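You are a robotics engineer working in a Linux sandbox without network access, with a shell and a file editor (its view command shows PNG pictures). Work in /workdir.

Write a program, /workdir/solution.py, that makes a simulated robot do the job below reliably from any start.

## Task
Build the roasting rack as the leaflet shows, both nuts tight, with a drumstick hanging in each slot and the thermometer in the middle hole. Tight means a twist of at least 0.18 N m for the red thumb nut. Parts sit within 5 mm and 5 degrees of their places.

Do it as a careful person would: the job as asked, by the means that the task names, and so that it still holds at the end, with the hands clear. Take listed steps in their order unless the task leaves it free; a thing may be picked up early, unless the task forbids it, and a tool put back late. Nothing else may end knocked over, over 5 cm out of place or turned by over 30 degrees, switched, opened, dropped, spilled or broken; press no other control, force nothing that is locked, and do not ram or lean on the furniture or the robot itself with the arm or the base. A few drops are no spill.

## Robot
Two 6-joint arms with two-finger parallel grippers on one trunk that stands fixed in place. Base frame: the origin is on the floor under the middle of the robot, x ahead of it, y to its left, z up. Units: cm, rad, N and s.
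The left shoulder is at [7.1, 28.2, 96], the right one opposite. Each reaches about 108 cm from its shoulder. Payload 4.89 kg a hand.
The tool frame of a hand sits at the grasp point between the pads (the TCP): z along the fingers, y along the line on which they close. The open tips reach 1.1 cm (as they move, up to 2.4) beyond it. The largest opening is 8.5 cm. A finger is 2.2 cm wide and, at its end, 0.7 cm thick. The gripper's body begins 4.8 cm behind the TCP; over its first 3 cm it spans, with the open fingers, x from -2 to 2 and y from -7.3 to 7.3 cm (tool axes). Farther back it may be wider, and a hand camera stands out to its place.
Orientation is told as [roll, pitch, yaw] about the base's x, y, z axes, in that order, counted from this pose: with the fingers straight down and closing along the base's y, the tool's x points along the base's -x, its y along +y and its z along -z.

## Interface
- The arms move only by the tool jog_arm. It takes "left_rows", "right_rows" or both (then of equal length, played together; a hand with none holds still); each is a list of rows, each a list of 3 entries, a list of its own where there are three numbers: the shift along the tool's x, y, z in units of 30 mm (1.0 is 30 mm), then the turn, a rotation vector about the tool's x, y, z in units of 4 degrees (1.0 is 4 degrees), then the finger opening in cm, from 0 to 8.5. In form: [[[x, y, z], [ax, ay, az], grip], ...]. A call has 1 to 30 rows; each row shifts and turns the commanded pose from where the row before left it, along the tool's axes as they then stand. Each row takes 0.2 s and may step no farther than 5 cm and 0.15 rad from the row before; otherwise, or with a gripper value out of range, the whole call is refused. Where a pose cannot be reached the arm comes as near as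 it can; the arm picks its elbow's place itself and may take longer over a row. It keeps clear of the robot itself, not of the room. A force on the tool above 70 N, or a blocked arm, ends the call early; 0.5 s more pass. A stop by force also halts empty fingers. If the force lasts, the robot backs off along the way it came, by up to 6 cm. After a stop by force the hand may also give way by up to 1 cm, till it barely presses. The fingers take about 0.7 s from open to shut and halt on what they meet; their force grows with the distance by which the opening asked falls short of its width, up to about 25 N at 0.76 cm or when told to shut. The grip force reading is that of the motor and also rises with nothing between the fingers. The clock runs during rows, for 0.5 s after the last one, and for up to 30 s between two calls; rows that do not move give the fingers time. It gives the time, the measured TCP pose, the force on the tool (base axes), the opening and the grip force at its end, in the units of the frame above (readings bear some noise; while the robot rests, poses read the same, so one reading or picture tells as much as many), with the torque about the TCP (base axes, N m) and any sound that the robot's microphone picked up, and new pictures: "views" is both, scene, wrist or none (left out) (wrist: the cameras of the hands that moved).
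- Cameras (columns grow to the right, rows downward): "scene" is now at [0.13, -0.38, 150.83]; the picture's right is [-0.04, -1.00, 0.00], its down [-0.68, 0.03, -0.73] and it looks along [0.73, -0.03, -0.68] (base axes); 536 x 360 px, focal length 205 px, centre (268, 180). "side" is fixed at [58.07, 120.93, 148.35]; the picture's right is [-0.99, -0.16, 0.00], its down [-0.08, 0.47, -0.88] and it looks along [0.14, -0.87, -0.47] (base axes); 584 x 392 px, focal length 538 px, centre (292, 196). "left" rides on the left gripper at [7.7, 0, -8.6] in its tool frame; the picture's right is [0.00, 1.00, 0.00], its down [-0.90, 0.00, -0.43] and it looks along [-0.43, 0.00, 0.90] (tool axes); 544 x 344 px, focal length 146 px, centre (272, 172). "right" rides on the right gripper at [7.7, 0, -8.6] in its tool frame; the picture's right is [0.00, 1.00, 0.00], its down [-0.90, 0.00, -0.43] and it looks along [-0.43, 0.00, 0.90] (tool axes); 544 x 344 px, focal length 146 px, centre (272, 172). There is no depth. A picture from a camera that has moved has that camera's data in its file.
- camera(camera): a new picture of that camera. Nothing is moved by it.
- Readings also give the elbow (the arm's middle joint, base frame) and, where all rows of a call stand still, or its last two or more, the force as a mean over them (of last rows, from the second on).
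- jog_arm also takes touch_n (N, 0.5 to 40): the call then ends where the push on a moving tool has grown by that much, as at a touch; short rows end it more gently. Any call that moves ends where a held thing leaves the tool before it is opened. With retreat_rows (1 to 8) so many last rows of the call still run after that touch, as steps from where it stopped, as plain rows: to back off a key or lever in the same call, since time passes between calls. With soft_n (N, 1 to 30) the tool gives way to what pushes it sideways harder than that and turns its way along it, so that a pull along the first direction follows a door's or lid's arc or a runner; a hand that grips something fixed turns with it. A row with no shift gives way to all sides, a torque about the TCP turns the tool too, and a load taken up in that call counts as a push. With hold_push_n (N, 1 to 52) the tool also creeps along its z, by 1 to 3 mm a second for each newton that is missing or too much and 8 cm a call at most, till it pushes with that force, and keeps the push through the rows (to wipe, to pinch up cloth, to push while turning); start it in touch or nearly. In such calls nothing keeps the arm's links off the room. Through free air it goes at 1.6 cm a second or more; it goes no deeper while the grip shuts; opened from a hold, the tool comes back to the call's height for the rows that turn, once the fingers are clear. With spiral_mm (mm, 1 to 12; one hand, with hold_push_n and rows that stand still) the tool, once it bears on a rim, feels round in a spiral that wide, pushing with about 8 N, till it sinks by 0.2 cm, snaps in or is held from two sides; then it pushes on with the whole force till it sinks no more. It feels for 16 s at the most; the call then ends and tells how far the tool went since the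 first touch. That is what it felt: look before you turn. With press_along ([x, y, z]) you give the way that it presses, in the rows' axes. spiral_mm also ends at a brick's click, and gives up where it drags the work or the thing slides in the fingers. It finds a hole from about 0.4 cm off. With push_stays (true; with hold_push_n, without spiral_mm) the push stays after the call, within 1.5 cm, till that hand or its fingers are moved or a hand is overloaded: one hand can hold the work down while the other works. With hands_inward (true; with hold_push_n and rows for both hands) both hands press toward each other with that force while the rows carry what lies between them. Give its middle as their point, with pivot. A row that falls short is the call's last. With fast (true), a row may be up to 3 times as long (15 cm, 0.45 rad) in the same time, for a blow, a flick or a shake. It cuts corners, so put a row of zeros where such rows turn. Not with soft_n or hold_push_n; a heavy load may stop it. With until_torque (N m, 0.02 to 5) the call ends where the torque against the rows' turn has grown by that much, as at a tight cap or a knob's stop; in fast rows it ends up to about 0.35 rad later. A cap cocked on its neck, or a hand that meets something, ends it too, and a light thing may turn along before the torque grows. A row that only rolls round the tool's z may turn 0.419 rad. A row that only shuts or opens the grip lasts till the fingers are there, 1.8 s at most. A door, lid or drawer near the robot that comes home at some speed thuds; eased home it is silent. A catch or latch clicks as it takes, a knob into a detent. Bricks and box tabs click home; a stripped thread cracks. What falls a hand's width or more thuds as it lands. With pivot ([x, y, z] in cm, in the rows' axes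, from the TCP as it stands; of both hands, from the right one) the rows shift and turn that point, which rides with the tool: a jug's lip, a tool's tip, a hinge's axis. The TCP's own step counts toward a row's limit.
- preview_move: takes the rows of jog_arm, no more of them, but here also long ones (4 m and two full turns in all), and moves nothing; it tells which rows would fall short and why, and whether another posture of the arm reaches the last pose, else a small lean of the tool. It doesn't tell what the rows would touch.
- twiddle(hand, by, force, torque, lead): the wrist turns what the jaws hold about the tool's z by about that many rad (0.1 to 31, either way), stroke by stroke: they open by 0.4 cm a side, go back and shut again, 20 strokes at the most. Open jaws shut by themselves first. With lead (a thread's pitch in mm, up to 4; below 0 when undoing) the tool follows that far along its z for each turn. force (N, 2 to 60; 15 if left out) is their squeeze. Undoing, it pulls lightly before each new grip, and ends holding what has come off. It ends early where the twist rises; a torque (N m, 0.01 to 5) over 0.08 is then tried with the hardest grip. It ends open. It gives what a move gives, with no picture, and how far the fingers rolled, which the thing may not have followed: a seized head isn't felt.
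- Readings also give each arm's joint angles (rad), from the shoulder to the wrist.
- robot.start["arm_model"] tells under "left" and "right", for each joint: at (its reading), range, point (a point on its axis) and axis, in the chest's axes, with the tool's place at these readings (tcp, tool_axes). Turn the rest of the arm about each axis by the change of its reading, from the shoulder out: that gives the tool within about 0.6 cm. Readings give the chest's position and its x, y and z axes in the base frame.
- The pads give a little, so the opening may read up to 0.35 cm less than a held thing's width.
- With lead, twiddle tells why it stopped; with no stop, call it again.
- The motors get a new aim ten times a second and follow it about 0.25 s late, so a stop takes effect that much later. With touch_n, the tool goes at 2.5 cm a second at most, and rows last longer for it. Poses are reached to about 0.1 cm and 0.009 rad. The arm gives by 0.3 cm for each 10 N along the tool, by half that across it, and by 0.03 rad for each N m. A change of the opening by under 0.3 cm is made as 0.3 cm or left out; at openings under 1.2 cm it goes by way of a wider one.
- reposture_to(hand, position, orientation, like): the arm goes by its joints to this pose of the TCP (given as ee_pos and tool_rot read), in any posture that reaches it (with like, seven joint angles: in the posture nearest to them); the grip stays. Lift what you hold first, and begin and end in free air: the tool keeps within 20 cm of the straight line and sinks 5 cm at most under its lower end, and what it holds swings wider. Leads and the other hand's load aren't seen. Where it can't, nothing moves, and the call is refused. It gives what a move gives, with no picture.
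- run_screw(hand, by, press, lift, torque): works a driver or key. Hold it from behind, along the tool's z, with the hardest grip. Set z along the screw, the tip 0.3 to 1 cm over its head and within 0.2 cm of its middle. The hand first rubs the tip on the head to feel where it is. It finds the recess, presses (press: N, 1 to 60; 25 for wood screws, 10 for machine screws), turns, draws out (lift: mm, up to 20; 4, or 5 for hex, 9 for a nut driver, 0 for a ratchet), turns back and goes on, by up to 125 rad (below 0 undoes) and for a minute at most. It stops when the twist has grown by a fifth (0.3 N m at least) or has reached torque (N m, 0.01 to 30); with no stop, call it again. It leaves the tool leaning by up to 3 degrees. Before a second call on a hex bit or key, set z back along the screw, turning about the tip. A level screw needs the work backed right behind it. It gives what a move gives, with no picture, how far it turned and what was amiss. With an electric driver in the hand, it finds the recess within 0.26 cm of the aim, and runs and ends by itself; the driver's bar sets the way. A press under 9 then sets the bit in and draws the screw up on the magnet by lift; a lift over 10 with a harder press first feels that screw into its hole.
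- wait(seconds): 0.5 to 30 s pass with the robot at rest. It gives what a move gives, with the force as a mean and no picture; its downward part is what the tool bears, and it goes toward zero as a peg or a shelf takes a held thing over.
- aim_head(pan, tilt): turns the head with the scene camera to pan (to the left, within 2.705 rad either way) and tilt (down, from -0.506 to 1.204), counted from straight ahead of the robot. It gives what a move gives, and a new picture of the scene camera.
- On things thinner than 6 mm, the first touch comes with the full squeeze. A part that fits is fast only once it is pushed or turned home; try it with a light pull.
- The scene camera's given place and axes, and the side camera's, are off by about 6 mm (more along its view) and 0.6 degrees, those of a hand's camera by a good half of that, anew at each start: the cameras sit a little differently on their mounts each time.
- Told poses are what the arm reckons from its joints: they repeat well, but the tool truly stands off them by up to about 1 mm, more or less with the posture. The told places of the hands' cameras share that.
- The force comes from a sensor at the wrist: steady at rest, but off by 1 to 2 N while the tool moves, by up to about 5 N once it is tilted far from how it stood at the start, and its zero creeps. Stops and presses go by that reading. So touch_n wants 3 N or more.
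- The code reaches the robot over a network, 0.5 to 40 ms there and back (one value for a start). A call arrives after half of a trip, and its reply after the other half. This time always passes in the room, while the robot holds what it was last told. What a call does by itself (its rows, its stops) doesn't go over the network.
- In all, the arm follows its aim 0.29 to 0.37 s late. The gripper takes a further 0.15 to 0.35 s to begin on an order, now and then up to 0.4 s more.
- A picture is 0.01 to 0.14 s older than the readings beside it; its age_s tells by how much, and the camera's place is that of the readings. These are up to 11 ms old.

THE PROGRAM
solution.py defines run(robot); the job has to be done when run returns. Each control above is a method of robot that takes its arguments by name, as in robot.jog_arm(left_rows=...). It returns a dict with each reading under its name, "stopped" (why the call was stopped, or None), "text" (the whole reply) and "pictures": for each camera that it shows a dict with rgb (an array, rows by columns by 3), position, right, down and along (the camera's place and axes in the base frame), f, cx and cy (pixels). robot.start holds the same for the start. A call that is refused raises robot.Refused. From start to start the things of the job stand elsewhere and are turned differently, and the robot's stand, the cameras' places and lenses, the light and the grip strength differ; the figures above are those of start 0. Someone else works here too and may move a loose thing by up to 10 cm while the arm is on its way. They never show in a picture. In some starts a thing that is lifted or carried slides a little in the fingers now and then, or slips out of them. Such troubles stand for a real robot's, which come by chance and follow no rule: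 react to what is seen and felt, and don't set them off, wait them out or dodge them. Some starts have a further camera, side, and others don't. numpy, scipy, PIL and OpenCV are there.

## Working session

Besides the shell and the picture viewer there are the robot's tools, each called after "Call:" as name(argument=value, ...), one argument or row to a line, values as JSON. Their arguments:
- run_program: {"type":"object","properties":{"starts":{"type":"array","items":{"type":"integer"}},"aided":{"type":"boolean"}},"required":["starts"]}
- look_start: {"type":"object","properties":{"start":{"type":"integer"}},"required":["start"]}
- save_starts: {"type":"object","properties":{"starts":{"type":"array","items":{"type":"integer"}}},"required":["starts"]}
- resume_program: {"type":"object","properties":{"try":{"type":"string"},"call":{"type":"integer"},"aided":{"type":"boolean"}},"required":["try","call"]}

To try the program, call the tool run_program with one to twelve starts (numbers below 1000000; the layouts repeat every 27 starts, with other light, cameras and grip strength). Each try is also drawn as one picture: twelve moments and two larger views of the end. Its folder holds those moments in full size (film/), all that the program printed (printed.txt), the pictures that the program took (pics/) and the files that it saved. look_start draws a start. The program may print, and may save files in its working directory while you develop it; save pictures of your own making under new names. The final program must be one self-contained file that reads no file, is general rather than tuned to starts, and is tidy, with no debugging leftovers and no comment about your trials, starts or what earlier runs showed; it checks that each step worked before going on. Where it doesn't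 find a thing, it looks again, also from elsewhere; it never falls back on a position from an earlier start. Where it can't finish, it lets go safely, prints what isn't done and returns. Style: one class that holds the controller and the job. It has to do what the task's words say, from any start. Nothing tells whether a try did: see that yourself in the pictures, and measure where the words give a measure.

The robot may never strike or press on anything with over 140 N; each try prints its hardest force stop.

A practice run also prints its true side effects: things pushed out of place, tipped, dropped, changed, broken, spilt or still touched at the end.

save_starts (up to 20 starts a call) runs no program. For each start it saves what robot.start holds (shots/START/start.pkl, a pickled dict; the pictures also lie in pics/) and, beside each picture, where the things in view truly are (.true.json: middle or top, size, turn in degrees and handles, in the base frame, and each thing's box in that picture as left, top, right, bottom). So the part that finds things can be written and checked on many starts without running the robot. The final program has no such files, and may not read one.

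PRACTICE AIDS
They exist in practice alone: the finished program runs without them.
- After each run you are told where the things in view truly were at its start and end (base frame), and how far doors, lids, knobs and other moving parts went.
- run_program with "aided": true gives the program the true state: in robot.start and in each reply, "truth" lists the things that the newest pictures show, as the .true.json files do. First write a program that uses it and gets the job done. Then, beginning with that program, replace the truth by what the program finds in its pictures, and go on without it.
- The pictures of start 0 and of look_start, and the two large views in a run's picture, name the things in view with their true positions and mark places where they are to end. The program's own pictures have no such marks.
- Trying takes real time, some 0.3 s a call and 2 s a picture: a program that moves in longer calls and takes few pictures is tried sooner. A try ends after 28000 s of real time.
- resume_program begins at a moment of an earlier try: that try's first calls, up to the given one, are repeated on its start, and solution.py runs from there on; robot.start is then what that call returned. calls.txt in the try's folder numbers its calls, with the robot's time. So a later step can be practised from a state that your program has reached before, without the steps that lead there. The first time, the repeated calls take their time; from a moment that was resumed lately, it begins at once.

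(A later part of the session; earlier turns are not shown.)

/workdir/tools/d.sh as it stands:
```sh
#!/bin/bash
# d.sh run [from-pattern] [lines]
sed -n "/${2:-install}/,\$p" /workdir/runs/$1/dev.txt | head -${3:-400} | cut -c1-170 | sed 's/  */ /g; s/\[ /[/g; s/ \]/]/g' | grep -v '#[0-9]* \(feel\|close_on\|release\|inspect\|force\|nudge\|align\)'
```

```bash
cd /workdir && tools/d.sh 028_start26 "install the left nut" 52; tools/d.sh 028_start14 "install the right nut" 60 | grep -v "^ *[0-9.]* S" | head -40; sed -n 225,240p runs/028_start26/calls.txt | cut -c1-200
```

```text
 450.7 #188 install the left nut
 451.9 #189 take left nut 2
 456.9 M31 nut 2 sup 0.57 at [77.49 13.65 76.21] lean 0.0/0 E[-0.01 0.05 0.01] mv 0.07
 458.9 M32 nut 2 sup 0.56 at [77.47 13.66 76.21] lean 0.0/0 E[-0.03 0.06 0.01] mv 0.01
 461.6 -> False short [-0.07 -0.02 -0.01] p [77.54, 13.67, 78.07] F [0.7, -0.6, 1.5] T [0.09, 0.1, -0.03] gap 4.4/0.0
 464.8 -> p [77.54, 13.66, 78.09] F [0.8, -0.6, 1.6] T [0.08, 0.12, -0.02] gap 2.55/39.3
 477.1 S33 rail sup 0.44 at [88.48 10.82 92.45] lean 0.6/0 E[-0.02 0.02 -0.05]
 477.1 M34 nut 2 sup 0.34 at [88.87 29.44 95.71] lean 0.4/0 E[-0.03 0.04 -0.09] mv 0.12
 477.1 M34 rail sup 0.44 at [88.48 10.82 92.46] lean 0.7/0 E[-0.02 0.02 -0.04] mv 0.01
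 480.8 S35 rail sup 0.41 at [88.49 10.81 92.46] lean 0.7/0 E[-0.01 0.01 -0.04]
 480.8 M36 nut 2 sup 0.41 at [88.76 29.45 95.] lean 0.3/0 E[-0.04 0.05 0.] mv 0.08
 480.8 M36 rail sup 0.42 at [88.47 10.81 92.48] lean 0.7/0 E[-0.03 0.01 -0.02] mv 0.03
 486.9 #214 start_thread left
 488.1 -> [0.9 -0.6 1.3]
 490.6 -> True short [0.04 -0.01 -0.86] p [88.79, 29.36, 96.08] F [0.7, -1.5, 1.4] T [0.19, 0.12, 0.0] gap 2.55/39.7
 498.1 -> [1.2 -1.1 0.6]
 503.6 #221 start_thread left
 504.9 -> [0.6 -0.5 0.8]
 507.4 -> True short [-0.08 -0.05 -0.88] p [88.81, 29.49, 96.1] F [-0.2, -0.9, 1.7] T [0.15, 0.03, -0.03] gap 2.55/39.1
 514.9 -> [1.2 -0.9 0.8]
 520.4 #228 start_thread left
 521.6 -> [-0.4 -0.7 0.6]
 523.9 -> True short [-0.05 -0.06 -0.77] p [88.89, 29.27, 95.99] F [0.3, -1.0, 1.7] T [0.31, -0.06, -0.02] gap 2.55/38.8
 531.5 -> [0.3 0. -1.1]
 532.9 #234 tighten left
 661.7 #237 twiddle STOP the twist at the wrist rose to the torque asked for
 702.0 S37 rail sup 0.47 at [88.53 10.91 92.48] lean 0.7/1 E[0.03 0.01 -0.02]
 702.0 M38 nut 2 sup 0.63 at [88.99 29.46 93.3] lean 1.0/1 E[0.09 0.06 -0.2] mv 0.20
 702.0 #242 install the drumstick in slot 3
 703.1 #243 take right drumstick 6
 711.4 M39 drumstick 6 sup 0.54 at [91.89 -29. 77.97] lean 89.9/90 E[-0.11 0. 0.07] mv 0.08
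 713.3 M40 drumstick 6 sup 0.52 at [91.89 -29.01 77.98] lean 89.9/90 E[-0.11 -0.01 0.08] mv 0.02
 716.1 -> False short [0.06 0.05 -0.01] p [89.65, -28.96, 78.88] F [0.6, 1.1, 1.4] T [-0.1, 0.06, 0.01] gap 5.47/0.1
 720.5 jaws 4.00 gap 4.15/4.1
 720.5 -> p [89.62, -28.84, 78.89] F [1.0, 0.5, 1.8] T [-0.01, 0.12, 0.0] gap 4.15/4.1
 736.1 S41 rail sup 0.41 at [88.51 11.06 92.48] lean 0.7/0 E[-0.09 0.16 -0.02]
 226.8 #149 install the right nut
 227.9 #150 take right nut 2
 232.6 M24 nut 2 sup 0.45 at [71.05 -25.55 76.22] lean 0.0/0 E[0.05 -0.05 0.02] mv 0.01
 234.5 M25 nut 2 sup 0.43 at [71.01 -25.56 76.21] lean 0.0/0 E[0.01 -0.06 0.01] mv 0.04
 237.5 -> False short [-0.05 0.03 -0.03] p [71.06, -25.59, 78.09] F [0.1, -0.5, 0.3] T [0.05, 0.01, 0.01] gap 4.45/0.0
 240.0 -> p [71.06, -25.6, 78.1] F [0.1, -0.6, 0.7] T [0.05, 0.01, 0.01] gap 2.48/33.5
 254.8 M27 nut 2 sup 0.36 at [89.34 -12.71 95.88] lean 3.3/3 E[0.04 -0.11 -0.02] mv 0.06
 254.8 M27 rail sup 0.41 at [89.24 5.91 92.48] lean 1.2/0 E[0.14 -0.09 -0.02] mv 0.10
 258.5 M29 nut 2 sup 0.44 at [89.28 -12.72 94.99] lean 2.9/3 E[-0.02 -0.12 -0.01] mv 0.07
 258.5 M29 rail sup 0.44 at [89.2 5.89 92.49] lean 1.1/0 E[0.1 -0.11 -0.01] mv 0.03
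 264.0 #175 start_thread right
 265.2 -> [0.6 -0.4 1.]
 267.9 -> True short [0.06 -0. -0.72] p [89.2, -12.73, 95.89] F [0.1, 0.1, 1.6] T [0.02, 0.09, 0.01] gap 2.4/33.6
 275.2 -> [-1.2 -0.2 -1.5]
 279.6 #184 tighten right
 412.4 #187 twiddle STOP the twist at the wrist rose to the torque asked for
 453.7 M31 nut 2 sup 0.63 at [88.84 -12.66 93.12] lean 1.1/0 E[0.24 0.04 -0.38] mv 0.62
 453.7 #192 install the left nut
 454.9 #193 take left nut 1
 459.9 M32 nut 1 sup 0.35 at [70.35 7.5 76.24] lean 0.0/0 E[-0.05 -0.1 0.04] mv 0.09
 461.9 M33 nut 1 sup 0.35 at [70.27 7.54 76.24] lean 0.0/0 E[-0.13 -0.06 0.04] mv 0.09
 464.9 -> False short [-0.01 0.02 0.01] p [70.28, 7.52, 78.08] F [-0.6, -0.8, -0.1] T [0.11, -0.1, 0.04] gap 4.4/0.1
 468.1 -> p [70.28, 7.52, 78.06] F [-0.2, -0.4, 0.2] T [0.06, -0.04, 0.04] gap 2.59/33.5
 479.7 M35 nut 1 sup 0.49 at [89.19 24.18 95.9] lean 0.7/1 E[-0.11 -0.02 0.1] mv 0.10
 479.7 M35 rail sup 0.50 at [88.58 5.81 92.56] lean 0.9/0 E[-0.12 0.01 0.06] mv 0.09
 483.4 M37 nut 1 sup 0.45 at [89. 24.47 95.11] lean 0.3/0 E[-0.1 -0.03 0.11] mv 0.04
 483.4 M37 rail sup 0.47 at [88.55 5.83 92.57] lean 0.7/0 E[-0.15 0.03 0.07] mv 0.00
 489.1 #218 start_thread left
 490.3 -> [-0.3 0.2 -0.3]
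 493.3 -> True short [-0.06 -0.02 -0.7] p [89.16, 24.55, 95.93] F [-0.4, -0.5, 1.0] T [0.14, -0.18, 0.02] gap 2.59/33.6
 500.7 -> [0.2 -0.5 -2.1]
 501.8 #224 tighten left
 631.4 #227 twiddle STOP the twist at the wrist rose to the torque asked for
 673.6 M39 nut 1 sup 0.55 at [89.05 24.37 93.29] lean 0.5/0 E[0.05 -0.13 -0.21] mv 0.27
 673.6 #232 install the drumstick in slot 3
 674.8 #233 take right drumstick 2
 682.7 M40 drumstick 2 sup 0.53 at [92. -27.43 77.95] lean 90.1/90 E[0. -0.03 0.05] mv 0.10
 684.6 M41 drumstick 2 sup 0.52 at [91.99 -27.46 77.97] lean 90.1/90 E[-0.01 -0.06 0.07] mv 0.03
 687.7 -> False short [0. 0.11 -0.05] p [89.82, -27.56, 78.91] F [1.0, -0.1, -0.5] T [0.03, 0.17, 0.01] gap 5.52/0.0
225 513.7 s jog_arm
226 514.9 s wait
227 516.0 s jog_arm
228 520.4 s jog_arm
229 521.6 s wait
230 523.9 s jog_arm
231 528.6 s jog_arm
232 530.3 s jog_arm
233 531.5 s wait
234 532.9 s jog_arm
235 597.1 s twiddle
236 661.7 s twiddle
237 697.1 s twiddle
238 698.7 s jog_arm
239 699.7 s wait
240 701.0 s jog_arm
```

```bash
cd /workdir; cat tools/ed.py; cat tools/sim.py
```

```text
"edit helpers: exec in a script; sub(file, old, new), cut(file, from, to, new)"
import glob
def _p(k): return glob.glob('/workdir/src/%s_*.py'%k)[0] if len(k)==1 else '/workdir/'+k
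def sub(k,old,new):
    s=open(_p(k)).read(); assert s.count(old)==1,(s.count(old),old); open(_p(k),'w').write(s.replace(old,new))
def cut(k,a,b,new):
    s=open(_p(k)).read(); assert s.count(a)==1,(s.count(a),a); i=s.index(a); j=s.index(b,i+1) if b else len(s); open(_p(k),'w').write(s[:i]+new+s[j:])
"sim.py layouts..: kinematic stand-in for the robot, to test the planner"
exec(open('/workdir/tools/off.py').read())
import json,traceback
def layout(n):
    T=[]
    for f in glob.glob('/workdir/shots/%d/pics/*.true.json'%n):
        for u in json.load(open(f))['things']:
            if not any(u['name']==w['name'] and norm(np.subtract(u['centre'],w['centre']))<1 for w in T): T.append(u)
    return T
class Sim(RackBuilder):
    def __init__(s,n,verbose=0,noise=0):
        r={'time':0}
        for h in SIDE: r.update({h+'_ee_pos':at(PARK[h]),h+'_tool_rot':[0,0,0],h+'_finger_gap':8.5,h+'_grasp_force':0,h+'_wrist_force':[0,0,0],h+'_torque':[0,0,0]})
        super().__init__(Record(start=r,Refused=KeyError)); s.n=n; s.v=verbose; s.out=[]; s.target=None; s.low=(9,''); s.step=''; s.rng=np.random.default_rng(n+noise); s.noise=noise
    def take_stock(s):
        T=layout(s.n); c=[u['centre'] for u in T if 'rail' in u['name']][0]; x,y=round(c[0]-.1)-12.5,c[1]
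        s.pan=thing('pan','pan',frame((x-.27,y,79))); s.board=thing('board','board',frame((x-1.5,y,75.4))); s.things+=[s.board,thing('stands','stands',s.board.pose),s.pan]
        s.things+=[thing(h+' socket','socket',s.pan.pose@frame(d*POST_SPAN*Y)) for h,d in SIDE.items()]
        for t in s.things[2:]: t.seated=True
        s.things+=[thing('tray','tray',frame((x+2.5,y+d*33.4,75.4))) for d in(1,-1)]
        s.things+=[thing('post %d'%k,'post',s.board.pose@frame(p)) for k,p in enumerate(POST_HOLES)]+[thing('rail','rail',s.board.pose@frame(RAIL_REST)),thing('thermometer','thermometer',s.board.pose@frame(PROBE_REST))]
        s.things+=[thing('drumstick %d'%k,'drumstick',frame((x+2.5,y+d,77.9),turn(Y,90))) for k,d in enumerate((40,33.4,26.8,-26.8,-33.4,-40))]
        N=[u for u in T if 'nut' in u['name']]; assert len(N)==2,N
        for k,u in enumerate(N): s.things.append(thing('nut %d'%k,'nut',frame(u['centre'],turn(Z,(u['yaw']%180+90) if u['tilt']>45 else 0)@turn(Y,90*(u['tilt']>45)))@frame(-.8*Z)))
        if s.noise:
            for t in s.things: t.pose=shifted(t.pose,s.rng.normal(0,.08,3)*(1,1,.5))
    def say(s,*a):
        s.out.append(' '.join(map(str,a)))
        if s.v: print(s.out[-1])
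    def call(s,control,**a):
        r=s.reading; r['stopped']=None
        for h in SIDE:
            if h+'_rows' in a:
                P=[s.tool(h)]
                for sh,tu,g in a[h+'_rows']: P.append(P[-1]@frame(np.multiply(sh,3),Rotation.from_rotvec(np.radians(tu)*4).as_matrix()))
                P=np.array(P); r['time']+=.2*len(P)+.3
                gap=max(g,KINDS[s.target.kind].width) if s.target and (s.held[h] or norm(middle_of(s.target)-at(P[-1]))<(4 if s.target.kind!='rail' else 7)) else g
                sp,ro,_=posture(h,P)
                if sp.min()<0 or abs(ro).max()>3.1: s.say('   UNREACHABLE',s.step,h,at(P[-1]),'%.1f %.1f'%(sp.min(),abs(ro).max()))
                else:
                    room=s.room(h,P,gap,s.target,other_arm=False).min()
                    if room>-9 and room<s.low[0]: s.low=(room,s.step+' '+'/'.join(f.name for f in traceback.extract_stack()[-5:-2])+' '+h+' '+s.who(h,P,gap))
                r[h+'_ee_pos']=at(P[-1]); r[h+'_tool_rot']=Rotation.from_matrix(P[-1][:3,:3]@DOWNWARD).as_euler('xyz'); r[h+'_finger_gap']=gap; r[h+'_grasp_force']=5*(g<gap)
        for h,p in s.held.items():
            if p: p.pose=s.tool(h)@p.grip
        return 'torque asked' if control=='twiddle' else None
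    def who(s,h,P,gap):
        B=np.concatenate([carried(hand_balls(gap),P),posture(h,P)[2]],1); T=[t for t in s.things if t is not s.target]
        c=[clearance(B,placed(SOLIDS[t.kind],t.pose)) for t in T]; k=int(np.argmin([x.min() for x in c])); i=c[k].argmin()
        b=clearance(B[i][:,None],placed(SOLIDS[T[k].kind],T[k].pose)).argmin(); n=len(hand_balls(gap))
        return '%s ball %s row %d/%d'%(T[k].name,hand_balls(gap)[b] if b<n else 'arm%d'%(b-n),i,len(P))
    def look(s,c): return Record(pose=s.tool(c)@CAMERA)
    def measure(s,*a,**k): return True
    def track_rack(s,*a): pass
    def feel(s,h,goal,force,step=.3):
        way=at(goal)-at(s.tool(h)); s.jog(h,between(s.tool(h),shifted(goal,-unit(way)*{10:.3,6:.3,4:.3,3:.1,5:.2*bool(s.held[h])}[force]),1,.05)); return True
    def start_thread(s,h,goal):
        s.move(h,goal); f=min(ROLL_LIMIT-.3-posture(h,s.tool(h)[None])[1][0],3.5); n=s.held[h]
        s.jog(h,[n.pose@frame(axes=turn(Z,-np.degrees(r)))@inv(n.grip) for r in np.arange(0,f,.14)]); return True
    def take(s,h,part,g):
        s.target=part; T=part.pose@g; s.say('  take',h,part.name,middle_of(part),'along',T[:3,2],'spare %.1f roll %.1f'%tuple(x[0] for x in posture(h,T[None])[:2]),'room %.2f'%s.room(h,T[None],KINDS[part.kind].opening,part,other_arm=False)[0])
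        return super().take(h,part,g)
    def put_down(s,h,rest): s.say('  put down',at(rest)); super().put_down(h,rest)
    def align(s,h,seat):
        T=super().align(h,seat); s.say('  put ',h,'along',T[:3,2],'spare %.1f roll %.1f'%tuple(x[0] for x in posture(h,T[None])[:2]),'room %.2f'%s.room(h,T[None],KINDS[seat.kind].release,s.target,other_arm=False)[0],'watcher %.0f'%norm(at(s.tool(OTHER[h])@CAMERA)-at(s.held[h].pose))); return T
    def install(s,seat):
        s.step=seat.name; s.say(seat.name); h=s.fetch(seat); p=s.held[h]; seat.fit(h,seat,s.align(h,seat)); s.inspect(h,p,seat)
is_plausible=lambda *a:True
def simulate(n,v=0,noise=0):
    s=Sim(n,v,noise); t=time.time(); s.take_stock(); bad=''
    try:
        for seat in s.seats(): s.install(seat)
        s.stand_clear()
    except RuntimeError as e: bad='FAIL %s: %s %s'%(s.step,e,[f.name for f in traceback.extract_tb(e.__traceback__)][2:]); s.exc=e
    print(n,at(s.pan.pose)[:2],'%.0fs cpu %.0f'%(s.reading['time'],time.time()-t),'low %.2f %s'%s.low,'relays',sum('put down' in l for l in s.out),[l for l in s.out if 'UNR' in l][:1] or '',bad,flush=True); return s
if __name__=='__main__':
    for n in [a for a in sys.argv[1:] if a.isdigit()]: simulate(int(n),'-v' in sys.argv,'-n' in sys.argv)
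```

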